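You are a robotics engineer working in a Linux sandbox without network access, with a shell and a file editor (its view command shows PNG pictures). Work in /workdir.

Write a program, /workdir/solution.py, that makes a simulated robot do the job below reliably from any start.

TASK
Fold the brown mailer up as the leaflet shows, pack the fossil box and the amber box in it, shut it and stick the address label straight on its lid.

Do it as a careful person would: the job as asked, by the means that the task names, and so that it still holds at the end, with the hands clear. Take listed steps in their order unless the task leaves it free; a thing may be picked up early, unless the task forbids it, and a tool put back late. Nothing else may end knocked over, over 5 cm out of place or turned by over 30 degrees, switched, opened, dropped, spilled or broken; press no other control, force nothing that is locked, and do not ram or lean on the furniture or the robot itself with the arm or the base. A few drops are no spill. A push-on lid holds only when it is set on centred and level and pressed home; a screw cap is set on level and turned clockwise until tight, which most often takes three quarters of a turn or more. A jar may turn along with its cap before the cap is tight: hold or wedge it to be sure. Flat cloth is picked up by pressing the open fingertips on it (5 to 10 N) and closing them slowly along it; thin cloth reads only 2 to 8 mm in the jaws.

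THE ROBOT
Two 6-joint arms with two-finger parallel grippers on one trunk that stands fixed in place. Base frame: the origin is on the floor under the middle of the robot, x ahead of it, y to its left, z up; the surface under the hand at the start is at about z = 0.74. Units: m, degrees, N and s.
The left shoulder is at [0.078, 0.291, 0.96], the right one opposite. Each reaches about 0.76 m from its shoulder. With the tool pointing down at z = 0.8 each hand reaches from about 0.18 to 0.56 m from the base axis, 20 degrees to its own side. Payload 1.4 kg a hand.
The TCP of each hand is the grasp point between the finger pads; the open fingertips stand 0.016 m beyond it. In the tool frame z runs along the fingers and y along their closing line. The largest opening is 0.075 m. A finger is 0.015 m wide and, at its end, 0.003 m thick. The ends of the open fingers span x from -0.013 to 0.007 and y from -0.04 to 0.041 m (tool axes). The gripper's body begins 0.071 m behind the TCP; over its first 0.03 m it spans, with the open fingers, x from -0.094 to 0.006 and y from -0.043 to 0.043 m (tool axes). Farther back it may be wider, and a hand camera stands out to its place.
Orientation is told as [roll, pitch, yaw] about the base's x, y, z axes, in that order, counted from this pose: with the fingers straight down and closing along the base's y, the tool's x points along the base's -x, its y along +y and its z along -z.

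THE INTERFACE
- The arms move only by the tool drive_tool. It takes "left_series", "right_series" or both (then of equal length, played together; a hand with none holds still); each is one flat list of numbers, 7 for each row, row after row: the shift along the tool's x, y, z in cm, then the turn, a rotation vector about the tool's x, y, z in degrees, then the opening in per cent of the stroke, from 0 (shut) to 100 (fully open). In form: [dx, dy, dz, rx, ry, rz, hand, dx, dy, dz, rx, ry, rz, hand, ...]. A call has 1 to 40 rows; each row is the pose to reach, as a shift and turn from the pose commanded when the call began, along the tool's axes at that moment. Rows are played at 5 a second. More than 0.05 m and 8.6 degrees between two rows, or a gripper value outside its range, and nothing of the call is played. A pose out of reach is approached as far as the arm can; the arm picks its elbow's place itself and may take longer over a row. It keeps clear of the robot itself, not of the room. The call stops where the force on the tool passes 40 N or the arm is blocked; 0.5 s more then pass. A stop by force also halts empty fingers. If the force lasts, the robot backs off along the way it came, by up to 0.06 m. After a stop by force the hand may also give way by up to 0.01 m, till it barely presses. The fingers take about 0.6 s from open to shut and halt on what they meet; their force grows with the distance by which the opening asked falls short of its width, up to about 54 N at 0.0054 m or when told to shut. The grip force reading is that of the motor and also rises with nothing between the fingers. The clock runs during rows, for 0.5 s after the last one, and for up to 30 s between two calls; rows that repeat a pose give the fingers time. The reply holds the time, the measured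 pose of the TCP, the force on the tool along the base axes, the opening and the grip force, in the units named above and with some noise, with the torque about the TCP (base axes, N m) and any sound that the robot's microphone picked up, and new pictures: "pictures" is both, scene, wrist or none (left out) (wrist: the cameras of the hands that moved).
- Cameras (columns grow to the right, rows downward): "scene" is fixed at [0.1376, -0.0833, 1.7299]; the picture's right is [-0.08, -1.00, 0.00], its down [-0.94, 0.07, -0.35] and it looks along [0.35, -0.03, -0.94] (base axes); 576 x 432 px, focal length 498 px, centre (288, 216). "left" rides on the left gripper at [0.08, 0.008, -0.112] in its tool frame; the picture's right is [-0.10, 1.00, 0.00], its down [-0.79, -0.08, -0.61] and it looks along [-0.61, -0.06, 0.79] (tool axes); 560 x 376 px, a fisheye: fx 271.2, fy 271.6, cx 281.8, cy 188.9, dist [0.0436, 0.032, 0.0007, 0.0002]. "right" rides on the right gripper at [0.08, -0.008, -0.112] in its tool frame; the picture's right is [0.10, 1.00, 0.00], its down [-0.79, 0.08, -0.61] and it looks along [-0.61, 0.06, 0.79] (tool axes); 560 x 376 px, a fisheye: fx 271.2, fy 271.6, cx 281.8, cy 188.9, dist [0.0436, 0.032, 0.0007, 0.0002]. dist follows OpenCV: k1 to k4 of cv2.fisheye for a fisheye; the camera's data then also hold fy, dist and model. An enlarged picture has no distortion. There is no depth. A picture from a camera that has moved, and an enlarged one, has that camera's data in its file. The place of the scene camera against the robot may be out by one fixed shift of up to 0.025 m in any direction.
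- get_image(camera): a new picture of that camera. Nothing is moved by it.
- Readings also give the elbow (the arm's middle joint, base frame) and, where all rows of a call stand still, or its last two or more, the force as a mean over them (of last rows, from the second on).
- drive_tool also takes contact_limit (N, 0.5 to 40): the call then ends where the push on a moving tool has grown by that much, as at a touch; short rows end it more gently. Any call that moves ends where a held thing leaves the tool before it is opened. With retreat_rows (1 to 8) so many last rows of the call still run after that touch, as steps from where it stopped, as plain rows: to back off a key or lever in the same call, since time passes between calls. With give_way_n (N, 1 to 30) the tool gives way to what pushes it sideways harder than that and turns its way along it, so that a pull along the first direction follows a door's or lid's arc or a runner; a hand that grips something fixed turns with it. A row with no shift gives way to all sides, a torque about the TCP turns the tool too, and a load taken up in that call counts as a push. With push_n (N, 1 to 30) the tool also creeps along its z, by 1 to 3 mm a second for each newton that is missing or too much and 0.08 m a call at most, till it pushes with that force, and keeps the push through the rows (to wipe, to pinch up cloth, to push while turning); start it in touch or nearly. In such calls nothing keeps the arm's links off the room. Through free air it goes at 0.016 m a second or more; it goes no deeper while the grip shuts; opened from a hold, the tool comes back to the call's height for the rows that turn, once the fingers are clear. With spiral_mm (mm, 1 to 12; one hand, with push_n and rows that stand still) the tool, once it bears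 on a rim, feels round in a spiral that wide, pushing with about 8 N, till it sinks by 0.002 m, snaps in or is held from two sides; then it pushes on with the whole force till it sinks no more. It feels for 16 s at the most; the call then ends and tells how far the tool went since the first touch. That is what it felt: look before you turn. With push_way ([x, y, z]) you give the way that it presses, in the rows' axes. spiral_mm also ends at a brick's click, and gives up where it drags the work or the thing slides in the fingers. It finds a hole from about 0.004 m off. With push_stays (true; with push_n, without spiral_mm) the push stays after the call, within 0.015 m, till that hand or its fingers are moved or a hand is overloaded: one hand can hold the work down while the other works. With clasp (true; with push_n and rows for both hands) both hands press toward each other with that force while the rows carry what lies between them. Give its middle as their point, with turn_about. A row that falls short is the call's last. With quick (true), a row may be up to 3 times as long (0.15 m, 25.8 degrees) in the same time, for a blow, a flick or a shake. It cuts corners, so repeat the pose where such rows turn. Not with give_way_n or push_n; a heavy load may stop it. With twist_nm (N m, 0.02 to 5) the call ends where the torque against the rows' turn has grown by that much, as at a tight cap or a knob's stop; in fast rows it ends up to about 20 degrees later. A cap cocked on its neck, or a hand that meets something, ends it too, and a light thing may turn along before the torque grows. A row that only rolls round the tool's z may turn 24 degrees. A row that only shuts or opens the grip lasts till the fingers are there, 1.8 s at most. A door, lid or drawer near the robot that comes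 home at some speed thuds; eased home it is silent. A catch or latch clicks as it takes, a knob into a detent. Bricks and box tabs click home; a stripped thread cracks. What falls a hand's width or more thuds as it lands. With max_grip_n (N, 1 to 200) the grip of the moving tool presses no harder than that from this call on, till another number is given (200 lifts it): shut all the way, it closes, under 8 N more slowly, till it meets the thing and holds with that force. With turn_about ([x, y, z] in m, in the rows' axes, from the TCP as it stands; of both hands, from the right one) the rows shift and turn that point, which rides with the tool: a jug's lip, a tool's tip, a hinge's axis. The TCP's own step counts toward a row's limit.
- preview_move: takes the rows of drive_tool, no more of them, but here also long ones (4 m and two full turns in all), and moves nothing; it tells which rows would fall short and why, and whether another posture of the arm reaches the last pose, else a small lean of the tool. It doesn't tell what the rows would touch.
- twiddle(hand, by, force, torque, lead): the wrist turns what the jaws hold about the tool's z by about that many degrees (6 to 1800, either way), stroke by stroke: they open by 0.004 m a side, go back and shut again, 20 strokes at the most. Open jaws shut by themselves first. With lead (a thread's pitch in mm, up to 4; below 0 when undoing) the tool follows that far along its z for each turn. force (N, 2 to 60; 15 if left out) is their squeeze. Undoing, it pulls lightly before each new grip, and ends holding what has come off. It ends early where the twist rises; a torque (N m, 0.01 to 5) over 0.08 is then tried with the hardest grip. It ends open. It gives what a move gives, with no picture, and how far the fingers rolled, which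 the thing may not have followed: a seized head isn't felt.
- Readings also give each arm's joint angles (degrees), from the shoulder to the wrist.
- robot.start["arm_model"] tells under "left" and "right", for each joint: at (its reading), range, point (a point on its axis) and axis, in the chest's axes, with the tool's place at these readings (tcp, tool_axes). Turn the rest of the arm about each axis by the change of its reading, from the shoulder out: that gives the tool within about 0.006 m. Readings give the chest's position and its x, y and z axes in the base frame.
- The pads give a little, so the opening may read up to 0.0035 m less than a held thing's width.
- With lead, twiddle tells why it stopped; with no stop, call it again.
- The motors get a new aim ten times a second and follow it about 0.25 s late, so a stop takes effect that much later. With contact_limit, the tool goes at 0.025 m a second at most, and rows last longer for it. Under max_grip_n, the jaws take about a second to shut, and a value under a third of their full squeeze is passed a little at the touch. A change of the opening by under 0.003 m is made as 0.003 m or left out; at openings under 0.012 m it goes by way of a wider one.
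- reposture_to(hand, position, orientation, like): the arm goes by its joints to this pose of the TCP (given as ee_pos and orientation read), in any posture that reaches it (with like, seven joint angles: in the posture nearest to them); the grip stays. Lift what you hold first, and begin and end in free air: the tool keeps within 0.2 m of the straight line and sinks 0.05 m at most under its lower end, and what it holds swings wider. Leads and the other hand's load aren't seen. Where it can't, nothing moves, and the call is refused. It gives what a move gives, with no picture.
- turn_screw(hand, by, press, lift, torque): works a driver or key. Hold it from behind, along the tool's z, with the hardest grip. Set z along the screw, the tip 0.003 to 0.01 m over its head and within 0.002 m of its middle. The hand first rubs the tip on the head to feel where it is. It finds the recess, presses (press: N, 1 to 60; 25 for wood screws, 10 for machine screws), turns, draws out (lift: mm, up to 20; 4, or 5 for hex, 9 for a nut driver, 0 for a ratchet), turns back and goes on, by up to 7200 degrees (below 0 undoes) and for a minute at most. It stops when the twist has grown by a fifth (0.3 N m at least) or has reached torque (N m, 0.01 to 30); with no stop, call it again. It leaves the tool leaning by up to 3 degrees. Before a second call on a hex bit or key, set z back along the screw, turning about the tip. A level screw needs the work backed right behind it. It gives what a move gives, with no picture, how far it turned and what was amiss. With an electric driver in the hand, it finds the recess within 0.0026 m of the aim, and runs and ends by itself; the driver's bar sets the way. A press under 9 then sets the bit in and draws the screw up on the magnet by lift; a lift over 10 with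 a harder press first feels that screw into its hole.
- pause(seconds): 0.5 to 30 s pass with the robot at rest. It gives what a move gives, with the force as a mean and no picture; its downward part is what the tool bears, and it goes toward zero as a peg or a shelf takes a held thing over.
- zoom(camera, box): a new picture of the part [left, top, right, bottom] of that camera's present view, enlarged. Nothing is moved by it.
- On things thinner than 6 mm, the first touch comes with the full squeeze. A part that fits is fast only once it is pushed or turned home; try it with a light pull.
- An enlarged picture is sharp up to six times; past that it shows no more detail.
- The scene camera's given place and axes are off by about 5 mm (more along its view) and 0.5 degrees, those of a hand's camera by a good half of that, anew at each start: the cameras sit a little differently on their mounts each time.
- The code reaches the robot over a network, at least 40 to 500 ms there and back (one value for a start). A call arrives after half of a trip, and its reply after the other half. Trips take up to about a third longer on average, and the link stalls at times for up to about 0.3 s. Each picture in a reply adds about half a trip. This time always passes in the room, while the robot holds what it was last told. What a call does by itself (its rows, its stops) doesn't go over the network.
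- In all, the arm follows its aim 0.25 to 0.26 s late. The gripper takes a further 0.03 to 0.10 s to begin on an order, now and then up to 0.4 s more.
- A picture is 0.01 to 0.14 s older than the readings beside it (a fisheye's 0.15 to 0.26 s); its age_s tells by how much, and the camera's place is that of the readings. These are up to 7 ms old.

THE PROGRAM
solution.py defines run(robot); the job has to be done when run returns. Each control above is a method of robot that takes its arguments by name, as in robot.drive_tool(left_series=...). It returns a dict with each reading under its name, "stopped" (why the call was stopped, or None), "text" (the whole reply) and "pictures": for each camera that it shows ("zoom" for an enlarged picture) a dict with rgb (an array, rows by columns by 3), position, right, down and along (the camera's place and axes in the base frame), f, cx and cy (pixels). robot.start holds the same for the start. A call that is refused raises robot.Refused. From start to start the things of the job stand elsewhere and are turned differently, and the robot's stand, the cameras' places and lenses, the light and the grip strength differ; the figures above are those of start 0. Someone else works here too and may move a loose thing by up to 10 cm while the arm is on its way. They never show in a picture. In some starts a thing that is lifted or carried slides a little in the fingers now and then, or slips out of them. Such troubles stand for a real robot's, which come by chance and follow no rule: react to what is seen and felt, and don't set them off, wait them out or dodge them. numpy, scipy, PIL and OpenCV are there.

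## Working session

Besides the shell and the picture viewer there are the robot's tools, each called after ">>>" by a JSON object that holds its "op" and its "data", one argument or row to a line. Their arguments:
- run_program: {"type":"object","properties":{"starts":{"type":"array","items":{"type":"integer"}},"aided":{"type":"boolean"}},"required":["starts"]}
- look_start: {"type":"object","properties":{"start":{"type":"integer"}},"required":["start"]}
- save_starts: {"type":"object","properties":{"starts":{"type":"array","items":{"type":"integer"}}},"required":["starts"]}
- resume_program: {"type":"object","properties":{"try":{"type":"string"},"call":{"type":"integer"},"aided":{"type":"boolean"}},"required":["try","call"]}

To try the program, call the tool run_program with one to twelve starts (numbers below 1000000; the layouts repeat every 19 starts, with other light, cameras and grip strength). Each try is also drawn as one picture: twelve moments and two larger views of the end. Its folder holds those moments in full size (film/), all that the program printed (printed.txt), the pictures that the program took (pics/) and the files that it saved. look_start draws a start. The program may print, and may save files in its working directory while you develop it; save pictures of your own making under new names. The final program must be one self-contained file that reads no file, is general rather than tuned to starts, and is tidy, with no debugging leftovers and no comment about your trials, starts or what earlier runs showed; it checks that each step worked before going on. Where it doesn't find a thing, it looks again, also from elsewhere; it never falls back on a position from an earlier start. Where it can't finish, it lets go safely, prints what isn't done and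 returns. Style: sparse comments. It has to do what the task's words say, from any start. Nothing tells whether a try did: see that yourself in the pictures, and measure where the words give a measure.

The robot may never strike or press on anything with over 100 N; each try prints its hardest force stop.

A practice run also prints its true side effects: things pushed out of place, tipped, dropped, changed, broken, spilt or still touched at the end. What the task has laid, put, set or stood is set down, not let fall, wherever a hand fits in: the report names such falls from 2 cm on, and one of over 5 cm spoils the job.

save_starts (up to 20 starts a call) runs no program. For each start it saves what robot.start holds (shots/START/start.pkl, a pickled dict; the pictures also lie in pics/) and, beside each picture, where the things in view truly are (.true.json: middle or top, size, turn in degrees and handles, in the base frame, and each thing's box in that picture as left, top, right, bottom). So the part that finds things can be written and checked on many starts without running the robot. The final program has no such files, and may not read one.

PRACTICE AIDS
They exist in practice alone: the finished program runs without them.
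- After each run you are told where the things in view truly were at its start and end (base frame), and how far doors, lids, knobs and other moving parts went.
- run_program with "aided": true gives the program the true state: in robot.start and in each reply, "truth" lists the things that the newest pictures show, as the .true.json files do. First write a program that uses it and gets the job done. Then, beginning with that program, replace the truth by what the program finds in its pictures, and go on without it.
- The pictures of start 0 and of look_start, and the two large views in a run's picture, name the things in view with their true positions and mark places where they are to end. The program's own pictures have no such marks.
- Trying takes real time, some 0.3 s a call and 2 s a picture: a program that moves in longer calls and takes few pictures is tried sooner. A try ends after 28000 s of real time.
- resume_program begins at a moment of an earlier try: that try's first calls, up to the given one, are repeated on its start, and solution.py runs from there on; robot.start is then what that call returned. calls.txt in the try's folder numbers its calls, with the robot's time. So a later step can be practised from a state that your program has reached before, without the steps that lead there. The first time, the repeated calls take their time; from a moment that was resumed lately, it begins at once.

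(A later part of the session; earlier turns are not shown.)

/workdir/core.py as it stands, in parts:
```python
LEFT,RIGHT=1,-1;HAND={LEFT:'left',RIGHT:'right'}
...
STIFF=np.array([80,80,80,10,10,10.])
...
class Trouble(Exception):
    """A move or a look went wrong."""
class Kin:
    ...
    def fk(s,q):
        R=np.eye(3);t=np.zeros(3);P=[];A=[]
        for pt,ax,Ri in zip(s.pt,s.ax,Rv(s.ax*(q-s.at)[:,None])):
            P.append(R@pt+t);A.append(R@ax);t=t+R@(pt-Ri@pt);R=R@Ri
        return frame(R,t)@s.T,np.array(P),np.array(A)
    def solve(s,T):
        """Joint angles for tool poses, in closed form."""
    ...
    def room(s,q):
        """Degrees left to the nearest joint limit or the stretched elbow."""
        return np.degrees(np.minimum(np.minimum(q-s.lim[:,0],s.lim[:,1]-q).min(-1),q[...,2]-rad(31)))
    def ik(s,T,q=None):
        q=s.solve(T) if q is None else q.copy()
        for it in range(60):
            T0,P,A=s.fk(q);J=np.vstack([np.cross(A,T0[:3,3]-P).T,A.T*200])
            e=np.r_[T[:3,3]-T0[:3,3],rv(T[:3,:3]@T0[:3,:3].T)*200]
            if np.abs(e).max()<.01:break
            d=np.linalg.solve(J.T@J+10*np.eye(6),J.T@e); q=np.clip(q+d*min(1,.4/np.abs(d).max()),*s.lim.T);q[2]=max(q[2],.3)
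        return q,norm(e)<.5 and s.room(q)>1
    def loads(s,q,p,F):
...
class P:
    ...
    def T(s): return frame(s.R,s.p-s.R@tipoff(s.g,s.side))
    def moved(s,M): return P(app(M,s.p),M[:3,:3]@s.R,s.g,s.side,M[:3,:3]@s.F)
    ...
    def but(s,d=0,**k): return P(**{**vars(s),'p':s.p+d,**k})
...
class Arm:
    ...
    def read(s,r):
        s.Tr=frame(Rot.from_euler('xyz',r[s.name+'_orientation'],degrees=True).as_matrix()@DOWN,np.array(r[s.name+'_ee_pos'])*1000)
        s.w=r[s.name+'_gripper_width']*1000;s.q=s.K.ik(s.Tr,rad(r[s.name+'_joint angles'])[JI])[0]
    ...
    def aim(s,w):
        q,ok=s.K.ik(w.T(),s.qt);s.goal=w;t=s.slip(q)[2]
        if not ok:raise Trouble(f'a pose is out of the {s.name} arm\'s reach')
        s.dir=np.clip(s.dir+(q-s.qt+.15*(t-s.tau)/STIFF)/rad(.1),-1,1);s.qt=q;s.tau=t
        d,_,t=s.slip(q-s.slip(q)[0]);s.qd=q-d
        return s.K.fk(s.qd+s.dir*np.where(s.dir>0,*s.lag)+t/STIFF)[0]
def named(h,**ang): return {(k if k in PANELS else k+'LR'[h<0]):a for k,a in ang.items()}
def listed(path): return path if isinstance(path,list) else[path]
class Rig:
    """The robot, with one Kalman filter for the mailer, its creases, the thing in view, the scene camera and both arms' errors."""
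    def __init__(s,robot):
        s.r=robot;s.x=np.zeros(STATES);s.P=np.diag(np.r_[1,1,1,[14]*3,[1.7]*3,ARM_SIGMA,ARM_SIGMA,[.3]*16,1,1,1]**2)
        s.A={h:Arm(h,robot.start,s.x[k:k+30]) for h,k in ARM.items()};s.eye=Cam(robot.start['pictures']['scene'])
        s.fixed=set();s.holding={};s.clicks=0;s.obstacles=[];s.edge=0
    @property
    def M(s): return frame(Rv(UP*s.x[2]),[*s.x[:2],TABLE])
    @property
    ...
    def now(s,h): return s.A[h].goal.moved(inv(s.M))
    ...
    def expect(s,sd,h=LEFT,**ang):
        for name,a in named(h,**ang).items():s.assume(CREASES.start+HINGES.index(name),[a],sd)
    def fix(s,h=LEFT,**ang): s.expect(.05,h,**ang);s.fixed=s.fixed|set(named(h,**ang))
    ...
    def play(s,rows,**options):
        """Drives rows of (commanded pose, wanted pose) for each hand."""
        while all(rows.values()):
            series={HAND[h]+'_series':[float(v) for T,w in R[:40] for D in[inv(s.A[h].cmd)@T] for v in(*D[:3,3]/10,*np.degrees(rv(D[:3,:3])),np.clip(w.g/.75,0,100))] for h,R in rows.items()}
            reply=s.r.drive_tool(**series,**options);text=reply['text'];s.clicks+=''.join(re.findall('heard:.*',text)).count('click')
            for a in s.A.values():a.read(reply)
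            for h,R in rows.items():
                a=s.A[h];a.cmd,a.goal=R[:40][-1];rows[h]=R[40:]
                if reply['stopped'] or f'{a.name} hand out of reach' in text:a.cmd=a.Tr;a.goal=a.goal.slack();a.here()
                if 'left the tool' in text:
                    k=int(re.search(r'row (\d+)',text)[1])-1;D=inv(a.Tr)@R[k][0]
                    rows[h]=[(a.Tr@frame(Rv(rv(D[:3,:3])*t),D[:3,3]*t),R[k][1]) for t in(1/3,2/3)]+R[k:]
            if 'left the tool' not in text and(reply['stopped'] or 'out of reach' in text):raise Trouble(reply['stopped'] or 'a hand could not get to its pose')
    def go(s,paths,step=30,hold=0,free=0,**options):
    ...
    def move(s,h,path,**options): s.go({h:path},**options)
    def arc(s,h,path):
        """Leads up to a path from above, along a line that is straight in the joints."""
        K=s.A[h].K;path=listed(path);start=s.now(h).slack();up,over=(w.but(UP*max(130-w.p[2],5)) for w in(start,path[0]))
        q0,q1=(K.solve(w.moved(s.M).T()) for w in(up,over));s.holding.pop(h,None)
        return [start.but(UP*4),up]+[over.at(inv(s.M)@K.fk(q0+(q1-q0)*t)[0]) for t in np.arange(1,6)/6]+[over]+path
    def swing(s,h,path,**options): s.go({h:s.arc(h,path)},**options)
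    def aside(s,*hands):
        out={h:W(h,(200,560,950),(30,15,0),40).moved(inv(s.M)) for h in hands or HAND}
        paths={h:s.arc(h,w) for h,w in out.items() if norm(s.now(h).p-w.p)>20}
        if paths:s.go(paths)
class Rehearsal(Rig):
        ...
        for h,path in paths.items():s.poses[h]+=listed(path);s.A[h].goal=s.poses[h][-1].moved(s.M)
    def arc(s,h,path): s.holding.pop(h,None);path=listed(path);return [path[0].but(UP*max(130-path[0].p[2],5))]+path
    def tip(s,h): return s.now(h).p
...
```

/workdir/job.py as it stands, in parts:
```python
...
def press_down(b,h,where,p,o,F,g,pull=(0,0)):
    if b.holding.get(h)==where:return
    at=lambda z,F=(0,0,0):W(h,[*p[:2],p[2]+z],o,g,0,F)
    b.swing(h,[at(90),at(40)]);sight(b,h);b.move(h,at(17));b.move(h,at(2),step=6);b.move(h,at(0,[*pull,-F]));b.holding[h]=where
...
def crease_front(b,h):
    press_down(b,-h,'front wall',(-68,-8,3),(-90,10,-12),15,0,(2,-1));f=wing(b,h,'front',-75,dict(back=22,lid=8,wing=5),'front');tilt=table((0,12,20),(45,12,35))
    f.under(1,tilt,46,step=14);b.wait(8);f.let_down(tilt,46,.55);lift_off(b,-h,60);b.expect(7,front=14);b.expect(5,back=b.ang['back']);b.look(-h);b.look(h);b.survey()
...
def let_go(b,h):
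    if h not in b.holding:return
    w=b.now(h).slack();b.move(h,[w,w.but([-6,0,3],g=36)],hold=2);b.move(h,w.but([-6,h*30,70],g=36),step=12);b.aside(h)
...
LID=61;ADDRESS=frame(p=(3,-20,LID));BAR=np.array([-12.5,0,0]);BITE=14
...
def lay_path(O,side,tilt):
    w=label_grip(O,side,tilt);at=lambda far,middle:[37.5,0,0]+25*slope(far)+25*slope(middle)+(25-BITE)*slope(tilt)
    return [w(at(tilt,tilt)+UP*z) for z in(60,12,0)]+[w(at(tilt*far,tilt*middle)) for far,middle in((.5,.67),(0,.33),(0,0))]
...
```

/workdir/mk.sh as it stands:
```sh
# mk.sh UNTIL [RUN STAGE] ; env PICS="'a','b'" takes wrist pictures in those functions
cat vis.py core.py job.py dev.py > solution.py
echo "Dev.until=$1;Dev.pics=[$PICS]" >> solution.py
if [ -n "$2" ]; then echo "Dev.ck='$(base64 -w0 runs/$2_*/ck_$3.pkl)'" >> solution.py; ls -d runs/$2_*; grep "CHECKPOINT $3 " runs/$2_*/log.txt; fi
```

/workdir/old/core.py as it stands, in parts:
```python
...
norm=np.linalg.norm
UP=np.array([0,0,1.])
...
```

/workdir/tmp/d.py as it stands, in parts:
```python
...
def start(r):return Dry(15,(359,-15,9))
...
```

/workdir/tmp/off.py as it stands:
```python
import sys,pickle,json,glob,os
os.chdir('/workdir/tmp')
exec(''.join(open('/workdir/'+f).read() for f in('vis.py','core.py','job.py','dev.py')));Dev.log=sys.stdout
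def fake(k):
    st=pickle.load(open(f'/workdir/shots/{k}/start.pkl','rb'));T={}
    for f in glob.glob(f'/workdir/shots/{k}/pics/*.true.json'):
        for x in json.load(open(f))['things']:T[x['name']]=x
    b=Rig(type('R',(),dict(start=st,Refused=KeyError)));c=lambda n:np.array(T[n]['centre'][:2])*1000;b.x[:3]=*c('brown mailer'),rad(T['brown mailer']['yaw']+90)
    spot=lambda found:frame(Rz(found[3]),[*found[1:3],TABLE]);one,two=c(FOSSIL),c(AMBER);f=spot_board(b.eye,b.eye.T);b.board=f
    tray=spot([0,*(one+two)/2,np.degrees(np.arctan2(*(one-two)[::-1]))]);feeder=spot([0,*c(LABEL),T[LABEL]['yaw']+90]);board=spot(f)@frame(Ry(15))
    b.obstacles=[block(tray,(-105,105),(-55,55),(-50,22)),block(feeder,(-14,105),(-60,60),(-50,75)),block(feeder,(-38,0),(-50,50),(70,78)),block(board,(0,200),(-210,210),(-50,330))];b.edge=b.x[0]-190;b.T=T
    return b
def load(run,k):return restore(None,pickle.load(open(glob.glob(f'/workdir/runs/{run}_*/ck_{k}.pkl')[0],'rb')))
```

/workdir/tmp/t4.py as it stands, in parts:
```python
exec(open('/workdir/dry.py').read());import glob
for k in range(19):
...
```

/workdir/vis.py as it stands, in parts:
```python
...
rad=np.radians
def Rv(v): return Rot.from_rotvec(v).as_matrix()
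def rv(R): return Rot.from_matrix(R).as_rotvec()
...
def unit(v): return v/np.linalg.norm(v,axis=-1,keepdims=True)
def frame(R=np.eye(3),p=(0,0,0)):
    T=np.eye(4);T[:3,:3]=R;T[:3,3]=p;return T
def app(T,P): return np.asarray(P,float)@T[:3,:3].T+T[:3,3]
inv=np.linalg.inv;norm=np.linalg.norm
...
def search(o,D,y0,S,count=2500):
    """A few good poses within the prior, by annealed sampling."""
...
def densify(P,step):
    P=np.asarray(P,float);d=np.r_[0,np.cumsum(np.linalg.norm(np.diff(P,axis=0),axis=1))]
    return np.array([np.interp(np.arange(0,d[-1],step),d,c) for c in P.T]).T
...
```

View /workdir/runs/076_start15/film.png

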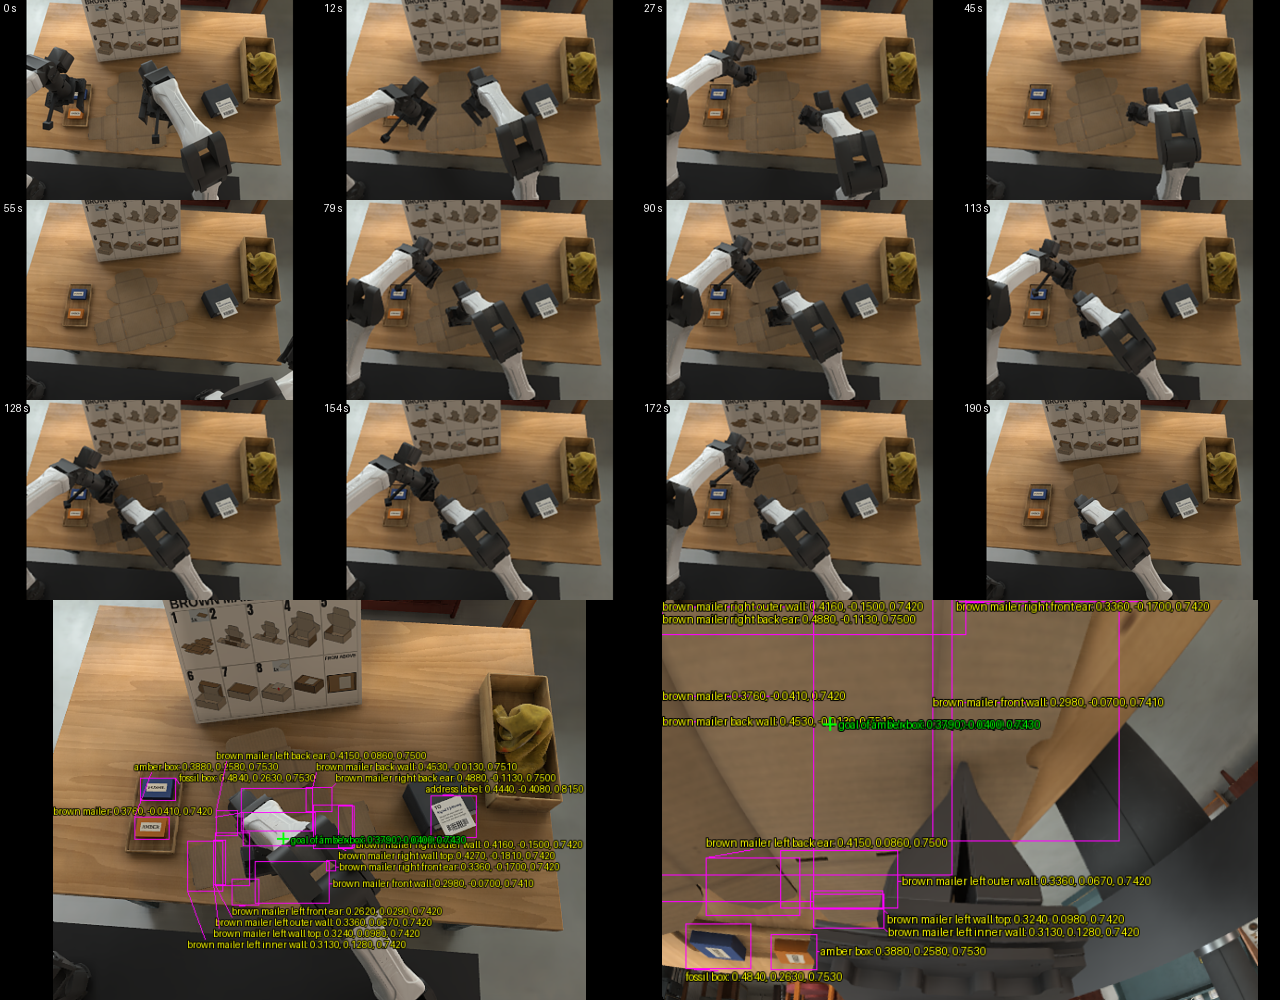

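```bash
cd /workdir && d=$(ls -d runs/* | tail -1); ls -l --time-style=full-iso $d/*.pkl | awk '{print substr($7,1,8),$9}' | sed 's/runs.*\///' | tr '\n' ' '; ls $d/pics | wc -l; for r in 070 072 074 075; do ls -ld --time-style=full-iso runs/${r}_*/* | awk '{print substr($7,1,8)}' | grep -v ^00:00:00 | sort | sed -n '1p;$p' | tr '\n' ' '; tail -1 runs/${r}_*/calls.txt; done
```

```text
03:26:49 ck_1.pkl 03:26:31 fit_003.pkl 03:26:38 fit_006.pkl 03:26:41 fit_008.pkl 03:26:45 fit_010.pkl 03:26:47 fit_011.pkl 03:26:59 fit_013.pkl 03:27:01 fit_014.pkl 03:27:48 fit_026.pkl 03:27:57 fit_028.pkl 03:28:20 fit_033.pkl 03:28:44 fit_039.pkl 03:28:46 fit_040.pkl 03:28:51 fit_042.pkl 03:29:20 fit_049.pkl 03:29:22 fit_050.pkl 03:29:34 fit_052.pkl 03:29:47 fit_057.pkl 03:30:20 fit_064.pkl 03:30:34 fit_066.pkl 03:30:39 fit_068.pkl 03:31:12 fit_075.pkl 03:31:26 fit_077.pkl 03:31:31 fit_079.pkl 03:32:06 fit_086.pkl 64
01:25:51 01:29:03 366 902.0 s zoom
02:37:46 02:38:28 372 908.2 s zoom
02:41:58 02:43:31 386 930.1 s zoom
02:47:13 02:50:47 434 1046.2 s zoom
```

```bash
cd /workdir && cat old/dry.py | head -60; python3 - <<'E'
exec(open('/workdir/tmp/off.py').read())
b=fake(15);K=b.A[1].K;T,Pt,A=K.fk(rad([0,0,90,0,90,0]));print(app(inv(T),Pt));print(A@T[:3,:3]);print(np.degrees(K.lim))
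E
```

```text
import sys,pickle,json
src=''.join(open('/workdir/'+f).read() for f in('vis.py','core.py','exp.py','dev.py'))
exec(src);DRY=True
from scipy.ndimage import distance_transform_edt as edt
DIST=[edt(MAP[::4,::4]!=i) for i in range(len(NAMES))]
OUT=np.array([(4,16),(-6,16),(-9,14.4),(-17,5.6),(-28,-10),(-60,-28),(-95,-40),(-95,-55),(4,-55),(4,16)],float)
_o=densify(OUT,4);_g=np.array([(x,z) for x in range(-92,4,8) for z in range(-52,16,8) if cv2.pointPolygonTest(OUT.astype('f4'),(x,z),False)>0])
_f=np.vstack([_o,_g])
def boxpts(x,y,z,st=9):
    G=np.stack(np.meshgrid(*[np.linspace(a,b,int(abs(b-a)/st)+2) for a,b in(x,y,z)]),-1).reshape(-1,3)
    return G[np.any([(G[:,i]==v) for i,r in enumerate((x,y,z)) for v in r],0)]
BODY=np.vstack([boxpts((-94,6),(-43,43),(-101,-71)),boxpts((-94,6),(-43,43),(-71,-55)),boxpts((-80,-8),(-36,36),(-170,-101))])
CAMERA=np.vstack([boxpts((0,75),(-6,6),(-122,-108)),boxpts((72,98),(-22,22),(-128,-100))])
def cloud(g):
    F=np.vstack([np.c_[_f[:,0],s*(g/2+t*(3+(16-_f[:,1])*.3)),_f[:,1]] for s in(1,-1) for t in(0,1)])
    return {'tip':F[F[:,2]>4],'fing':F[F[:,2]<=4],'body':BODY,'cam':CAMERA}
def gaps(Pm,T):
    o={}
    for i,n in enumerate(NAMES):
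        q=app(inv(T[n]),Pm);c=np.round(q[:,:2]+[130,225]).astype(int);cc=np.clip(c,0,[424,449])
        d=DIST[i][cc[:,0],cc[:,1]]+norm(c-cc,axis=1);o[n]=np.hypot(d,np.maximum(abs(q[:,2]-1.4)-1.4,0)).min()
    return o
class Dry(B):
    def __init__(s,k=15,pose=None):
        st=pickle.load(open(f'/workdir/shots/{k}/start.pkl','rb'));st['truth']=json.load(open(f'/workdir/shots/{k}/pics/000_scene.true.json'))
        class R:start=st;n=0;pause=lambda s,**k:0
        B.__init__(s,R());s.log=sys.stdout;s.rec=[];s.on=True
        if pose:s.x[:3]=pose[0],pose[1],rad(pose[2])
        for h,sg in(('left',1),('right',-1)):s.A[h].goal=W(sg,(-30,190,120),(-30,10,0),30).moved(s.M)
    def setang(s,ang):s.expect(1,**ang)
    def zoom(s,*a,**k):pass
    survey=pic=look=tips=locate=angles=measure=zoom
    def tip(s,h):return s.A[h].goal.moved(inv(s.M)).p
    def force(s,h):return s.A[h].goal.moved(inv(s.M)).F
    def go(s,step=30,hold=0,left=None,right=None,**kw):
        fr=sys._getframe(1)
        while fr.f_code.co_name in('mv','go','<lambda>'):fr=fr.f_back
        tag=f'{fr.f_code.co_name}:{fr.f_lineno-OFFSET}'
        for h,t in(('left',left),('right',right)):
            if t is None:continue
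            A=s.A[h];best={};qs=[];wx=999;o=s.A['left' if h=='right' else 'right'];lo={}
            other=app(o.goal.T(),np.vstack(list(cloud(o.goal.g).values())))[::5];arm=999
            for w in t if isinstance(t,list) else[t]:
                wm=w.moved(s.M);c=A.goal.on(wm.side);n=int(max(norm(c.p-wm.p)/12,np.degrees(norm(rv(c.R.T@wm.R)))/8))+1
                for u in np.arange(1,n+1)/n:
                    g=c.to(wm,u);q,ok=A.K.ik(g.T(),A.qt);A.qt=q;qs.append(q)
                    if not ok:best['IK']=-1
                    ang={**s.ang,**getattr(w,'ang',{})}
                    if hasattr(w,'ang') and u<1:continue
                    T=fold(ang)
                    for part,C in cloud(g.g).items():
                        Pw=app(g.T(),C);Pm=app(inv(s.M),Pw)
                        if part!='tip':
                            for k,d in gaps(Pm,T).items():best[part+'-'+k]=min(best.get(part+'-'+k,99),d)
                            arm=min(arm,norm(Pw[::5,None]-other,axis=2).min())
                        k=Pw[:,2]<np.where(abs(Pw[:,1])>200,930,855)
                        if k.any():wx=min(wx,(Pw[k,0]-15*(abs(Pw[k,1])>200)).min())
                        far=abs(Pm[:,1])>225
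                        if far.any():lo['out']=min(lo.get('out',999),Pm[far,2].min())
                        if part in('body','cam'):lo['z']=min(lo.get('z',999),Pm[:,2].min())
[[ 321.     0.  -505.2]
 [ 280.1    0.  -485.3]
 [  16.1   -0.  -485.3]
 [ -43.9   -0.1 -240.3]
 [ -83.5   -0.  -166.3]
 [ -43.9   -0.  -131. ]]
[[ 1.  0. -0.]
 [-0.  1.  0.]
 [-0.  1.  0.]
 [-0.  1.  0.]
 [-1. -0. -0.]
 [ 0. -0. -1.]]
[[-148.  173.]
 [ -88.  118.]
 [   2.  175.]
 [ -88.   88.]
 [   2.  178.]
 [-118.  118.]]
```

```bash
cd /workdir && cat > dry.py <<'E'
# offline run of the steps with ideal arms: arm-arm gap on commanded poses, card clearance
from scipy.spatial import cKDTree
OUT=np.array([(4,16),(-6,16),(-9,14.4),(-17,5.6),(-28,-10),(-60,-28),(-95,-40),(-95,-55),(4,-55),(4,16)],float)
_f=np.vstack([densify(OUT,6),[(x,z) for x in range(-92,4,10) for z in range(-52,16,10) if cv2.pointPolygonTest(OUT.astype('f4'),(x,z),False)>0]])
def boxpts(x,y,z,st=12):
    G=np.stack(np.meshgrid(*[np.linspace(a,b,int(abs(b-a)/st)+2) for a,b in(x,y,z)]),-1).reshape(-1,3)
    return G[np.any([(G[:,i]==v) for i,r in enumerate((x,y,z)) for v in r],0)]
BODY=np.vstack([boxpts((-94,6),(-43,43),(-101,-55))]);MOTOR=boxpts((-76,-12),(-32,32),(-131,-101))
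CAMERA=np.vstack([boxpts((0,75),(-6,6),(-122,-108)),boxpts((72,98),(-22,22),(-128,-100))])
def hand_cloud(g):
    F=np.vstack([np.c_[_f[:,0],s*(g/2+t*(3+(16-_f[:,1])*.3)),_f[:,1]] for s in(1,-1) for t in(0,1)])
    return {'tip':F[F[:,2]>4],'fing':F[F[:,2]<=4],'body':BODY,'motor':MOTOR,'cam':CAMERA}
def arm_cloud(K,T,g):
    q=K.solve(T);_,Pt,A=K.fk(q);o={k:(app(T,v),0) for k,v in hand_cloud(g).items()}
    c=app(T,[-44,0,-166]);o['w5']=(densify([c+A[4]*45,c-A[4]*20],8),32);o['w6']=(densify([app(T,[-44,0,-131]),c],8),32);o['w4']=(densify([Pt[3]+A[3]*20,Pt[3]-A[3]*20],8),35);o['l4']=(densify([Pt[3],Pt[4]],8),30)
    o['fore']=(densify([Pt[2],Pt[3]],12),40);return o
def arm_gap(a,b):
    best=(999,)
    for k,(p,r) in a.items():
        t=cKDTree(p)
        for j,(q,u) in b.items():
            d,i=t.query(q,distance_upper_bound=best[0]+r+u+1);m=d.argmin()
            if d[m]-r-u<best[0]:best=(d[m]-r-u,k,j,unit(p[i[m]]-q[m]))
    return best
class Dry(Rig):
    def __init__(s,b):
        vars(s).update(vars(b));s.rec=[];s.r=type('R',(),dict(Refused=KeyError,pause=lambda **k:0))
    def play(s,rows,**k):
        f=sys._getframe(1)
        while f.f_code.co_name in('move','swing','go','<lambda>'):f=f.f_back
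        for i in range(len(next(iter(rows.values())))):
            for h,R in rows.items():s.A[h].cmd,s.A[h].goal=R[i]
            s.rec.append((f.f_code.co_name+'<'+f.f_back.f_code.co_name,list(rows),[(s.A[h].cmd,s.A[h].goal.g) for h in HAND],s.now(next(iter(rows))).p,[s.A[h].goal for h in HAND]))
        for h in rows:a=s.A[h];a.q=a.qd;a.Tr=a.K.fk(a.q)[0];a.w=a.goal.g or 3
    def look(s,*a):return 1
    survey=look
    def report(s,limit=75):
        worst={}
        for tag,hands,cmd,p,goals in s.rec:
            if norm(cmd[0][0][:3,3]-cmd[1][0][:3,3])>400:continue
            g=arm_gap(*(arm_cloud(s.A[h].K,*c) for h,c in zip(HAND,cmd)))
            if g[0]<worst.get(tag,[[limit]])[0][0]:worst[tag]=g,hands,cmd,p
        for tag,(g,hands,cmd,p) in worst.items():print('  ',tag,hands,round(g[0]),*g[1:3],g[3]@s.M[:3,:3],p.round())
        s.rec=[];return list(worst.items())
E
cat > tmp/t7.py <<'E'
exec(open('/workdir/tmp/off.py').read());Rig.go=_go;exec(open('/workdir/dry.py').read());check_pinch=lambda *a:0
b=Dry(fake(15));b.aside();out=[]
def at(x,y,yaw):
    keep={h:b.now(h) for h in b.holding};b.x[:3]=x,y,rad(yaw)
    for h,w in keep.items():b.move(h,w)
    b.rec=[]
def R(f,*a):
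    print(f.__name__,*a)
    try:f(b,*a)
    except Trouble as t:print('   TROUBLE',t)
    out.extend(b.report())
at(372,-42,19);b.expect(1,back=7);R(crease_back,1);b.expect(1,back=21);R(crease_front,1);b.aside();b.expect(1,back=24);R(raise_back,1);R(press_back,1)
at(426,-60,12);R(raise_front,-1);R(back_ear,1);R(nudge_back,1);R(front_ear,1);b.expect(1,top=15);R(close_side,1);b.fix(1,outer=89.6,top=82,inner=98,earF=90,earB=90,front=89.5,back=89)
let_go(b,-1);at(410,0,0);R(take_front,1);R(back_ear,-1);R(front_ear,-1);b.expect(1,-1,top=15);R(close_side,-1);let_go(b,1)
R(fold_wing,1);let_go(b,-1);R(fold_wing,-1);at(380,-30,-5);R(bend_tuck,-1);let_go(b,1);R(shut,-1)
for side,yaw in((1,0),(-1,24)):
    at(380,-30,yaw);press_down(b,LEFT,'lid',(32,68,LID),(0,0,-42),12,0)
    def lay(b):b.swing(RIGHT,lay_path(ADDRESS,side,48))
    R(lay);b.aside()
pickle.dump(out,open('/workdir/tmp/pairs.pkl','wb'))
E
time python3 tmp/t7.py
```

```text
crease_back 1
   TROUBLE a pose is out of the left arm's reach
crease_front 1
   under<crease_front [1] 4 tip w4 [0.1 1.  0.2] [  8.  97. 210.]
   let_down<crease_front [1] 8 tip w4 [0.5 0.9 0.1] [ 18.  97. 208.]
raise_back 1
   TROUBLE a pose is out of the left arm's reach
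press_back 1
   TROUBLE a pose is out of the left arm's reach
raise_front -1
   raise_front<R [1] 36 fing fing [0.3 0.9 0.4] [-2. 50.  7.]
back_ear 1
nudge_back 1
front_ear 1
   turn_ear<front_ear [1] 74 tip body [0. 1. 0.] [-30.  70.  30.]
close_side 1
   lift_side<close_side [1] 52 body w4 [ 0.1  1.  -0.1] [ -5.  86. 103.]
   roll_side<close_side [1] 60 fing body [0.4 0.9 0.3] [-5. 87. 35.]
   lock_side<close_side [1] 37 body body [0.1 0.9 0.5] [-5. 74. 12.]
take_front 1
back_ear -1
front_ear -1
close_side -1
   lift_side<close_side [-1] 71 w5 body [-0.   1.  -0.1] [ -5. -86. 103.]
   roll_side<close_side [-1] 65 fing body [-0.3  0.9 -0.3] [ -5. -87.  35.]
   lock_side<close_side [-1] 42 body body [-0.3  0.9 -0.3] [ -5. -74.  12.]
fold_wing 1
fold_wing -1
bend_tuck -1
shut -1
lay
   lay<R [-1] 62 body fing [ 0.8  0.5 -0.4] [-17. -20.  69.]
lay
real	0m10.864s
user	0m10.917s
sys	0m0.087s
```

```bash
cd /workdir && python3 - <<'E'
s=open('job.py').read()
s=s.replace("(-68,-8,3),(-90,10,-12),15,0,(2,-1))","(-65,15,3),(-90,14,0),15,0,(2,-1))")
open('job.py','w').write(s)
s=open('core.py').read()
s=s.replace("""        if not ok:raise Trouble(f'a pose is out of the {s.name} arm\\'s reach')""","""        if not ok:raise Trouble(f'{w.p.round()} is out of reach for the {s.name} arm')""")
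open('core.py','w').write(s)
s=open('tmp/t7.py').read()
s=s.replace("print('   TROUBLE',t)","print('   TROUBLE',t,[f.name for f in traceback.extract_tb(t.__traceback__)][1:-1],b.now(1).p)")
open('tmp/t7.py','w').write(s)
E
python3 tmp/t7.py | head -12
```

```text
crease_back 1
   TROUBLE [538. 123. 870.] is out of reach for the left arm ['crease_back', 'under', 'swing'] [ 33.4 625.2 210. ]
crease_front 1
   under<crease_front [1] 61 tip w4 [0.6 0.8 0. ] [  7.  97. 211.]
   let_down<crease_front [1] 71 fing w4 [0.7 0.8 0. ] [ 18.  97. 208.]
raise_back 1
   TROUBLE [529. 143. 882.] is out of reach for the left arm ['raise_back', 'under', 'swing'] [ 33.4 625.2 210. ]
press_back 1
   TROUBLE [424. 146. 820.] is out of reach for the left arm ['press_back', 'swing'] [ 33.4 625.2 210. ]
raise_front -1
   raise_front<R [1] 36 fing fing [0.3 0.9 0.4] [-2. 50.  7.]
back_ear 1
```

```bash
cd /workdir && python3 - <<'E'
s=open('core.py').read()
def rep(a,b):
    global s
    assert s.count(a)==1,(s.count(a),a)
    s=s.replace(a,b)
rep('''    def ik(s,T,q=None):''','''    def within(s,q,margin):
        low=np.maximum(s.lim[:,0],rad([-180,-180,28,-180,-180,-180]));return np.clip(q,low+rad(margin),s.lim[:,1]-rad(margin))
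    def ik(s,T,q=None):''')
rep('''            if np.abs(e).max()<.01:break
            d=np.linalg.solve(J.T@J+10*np.eye(6),J.T@e); q=np.clip(q+d*min(1,.4/np.abs(d).max()),*s.lim.T);q[2]=max(q[2],.3)
        return q,norm(e)<.5 and s.room(q)>1''','''            if np.abs(e).max()<.01:break
            d=np.linalg.solve(J.T@J+10*np.eye(6),J.T@e);q=s.within(q+d*min(1,.4/np.abs(d).max()),-4)
        return q,norm(e)<15''')
rep("for it in range(60):","for _ in range(15):")
rep("return s.K.fk(s.qd+s.dir*np.where(s.dir>0,*s.lag)+t/STIFF)[0]","return s.K.fk(s.K.within(s.qd+s.dir*np.where(s.dir>0,*s.lag)+t/STIFF,.5))[0]")
rep('''        while all(rows.values()):
''','''        while all(rows.values()):
            rows=shortened({h:s.A[h].cmd for h in rows},rows)
''')
rep('''                if 'left the tool' in text:
                    k=int(re.search(r'row (\\d+)',text)[1])-1;D=inv(a.Tr)@R[k][0]
                    rows[h]=[(a.Tr@frame(Rv(rv(D[:3,:3])*t),D[:3,3]*t),R[k][1]) for t in(1/3,2/3)]+R[k:]
''','''                if 'left the tool' in text:rows[h]=R[int(re.search(r'row (\\d+)',text)[1])-1:]
''')
rep('''class Rig:''','''def shortened(last,rows):
    """Splits the rows that step farther than the robot allows."""
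    out={h:[] for h in rows}
    for row in zip(*rows.values()):
        steps=[inv(last[h])@T for h,(T,_) in zip(rows,row)];n=int(max(max(norm(D[:3,3])/48,norm(rv(D[:3,:3]))/rad(8.3)) for D in steps))+1
        for h,D,(T,w) in zip(rows,steps,row):out[h]+=[(last[h]@frame(Rv(rv(D[:3,:3])*t),D[:3,3]*t),w) for t in np.arange(1,n+1)/n];last[h]=T
    return out
class Rig:''')
rep('''        q0,q1=(K.solve(w.moved(s.M).T()) for w in(up,over));s.holding.pop(h,None)
        return [start.but(UP*4),up]+[over.at(inv(s.M)@K.fk(q0+(q1-q0)*t)[0]) for t in np.arange(1,6)/6]+[over]+path''','''        q0,q1=(K.within(K.solve(w.moved(s.M).T()),6) for w in(up,over));s.holding.pop(h,None)
        return [start.but(UP*4)]+[(over if t else up).at(inv(s.M)@K.fk(q0+(q1-q0)*t)[0]) for t in np.arange(7)/6]+path''')
rep("def arc(s,h,path): s.holding.pop(h,None);path=listed(path);return [path[0].but(UP*max(130-path[0].p[2],5))]+path","def arc(s,h,path): s.holding.pop(h,None);return path")
open('core.py','w').write(s)
E
python3 tmp/t7.py | head -12; bash mk.sh 4
```

```text
crease_back 1
   under<crease_back [1] 68 tip body [0.5 0.7 0.5] [106.  97. 122.]
crease_front 1
   under<crease_front [1] 61 tip w4 [0.6 0.8 0. ] [  7.  97. 211.]
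   let_down<crease_front [1] 71 fing w4 [0.7 0.8 0. ] [ 18.  97. 208.]
raise_back 1
press_back 1
raise_front -1
   raise_front<R [1] 36 fing fing [0.3 0.9 0.4] [-2. 50.  7.]
back_ear 1
nudge_back 1
front_ear 1
```

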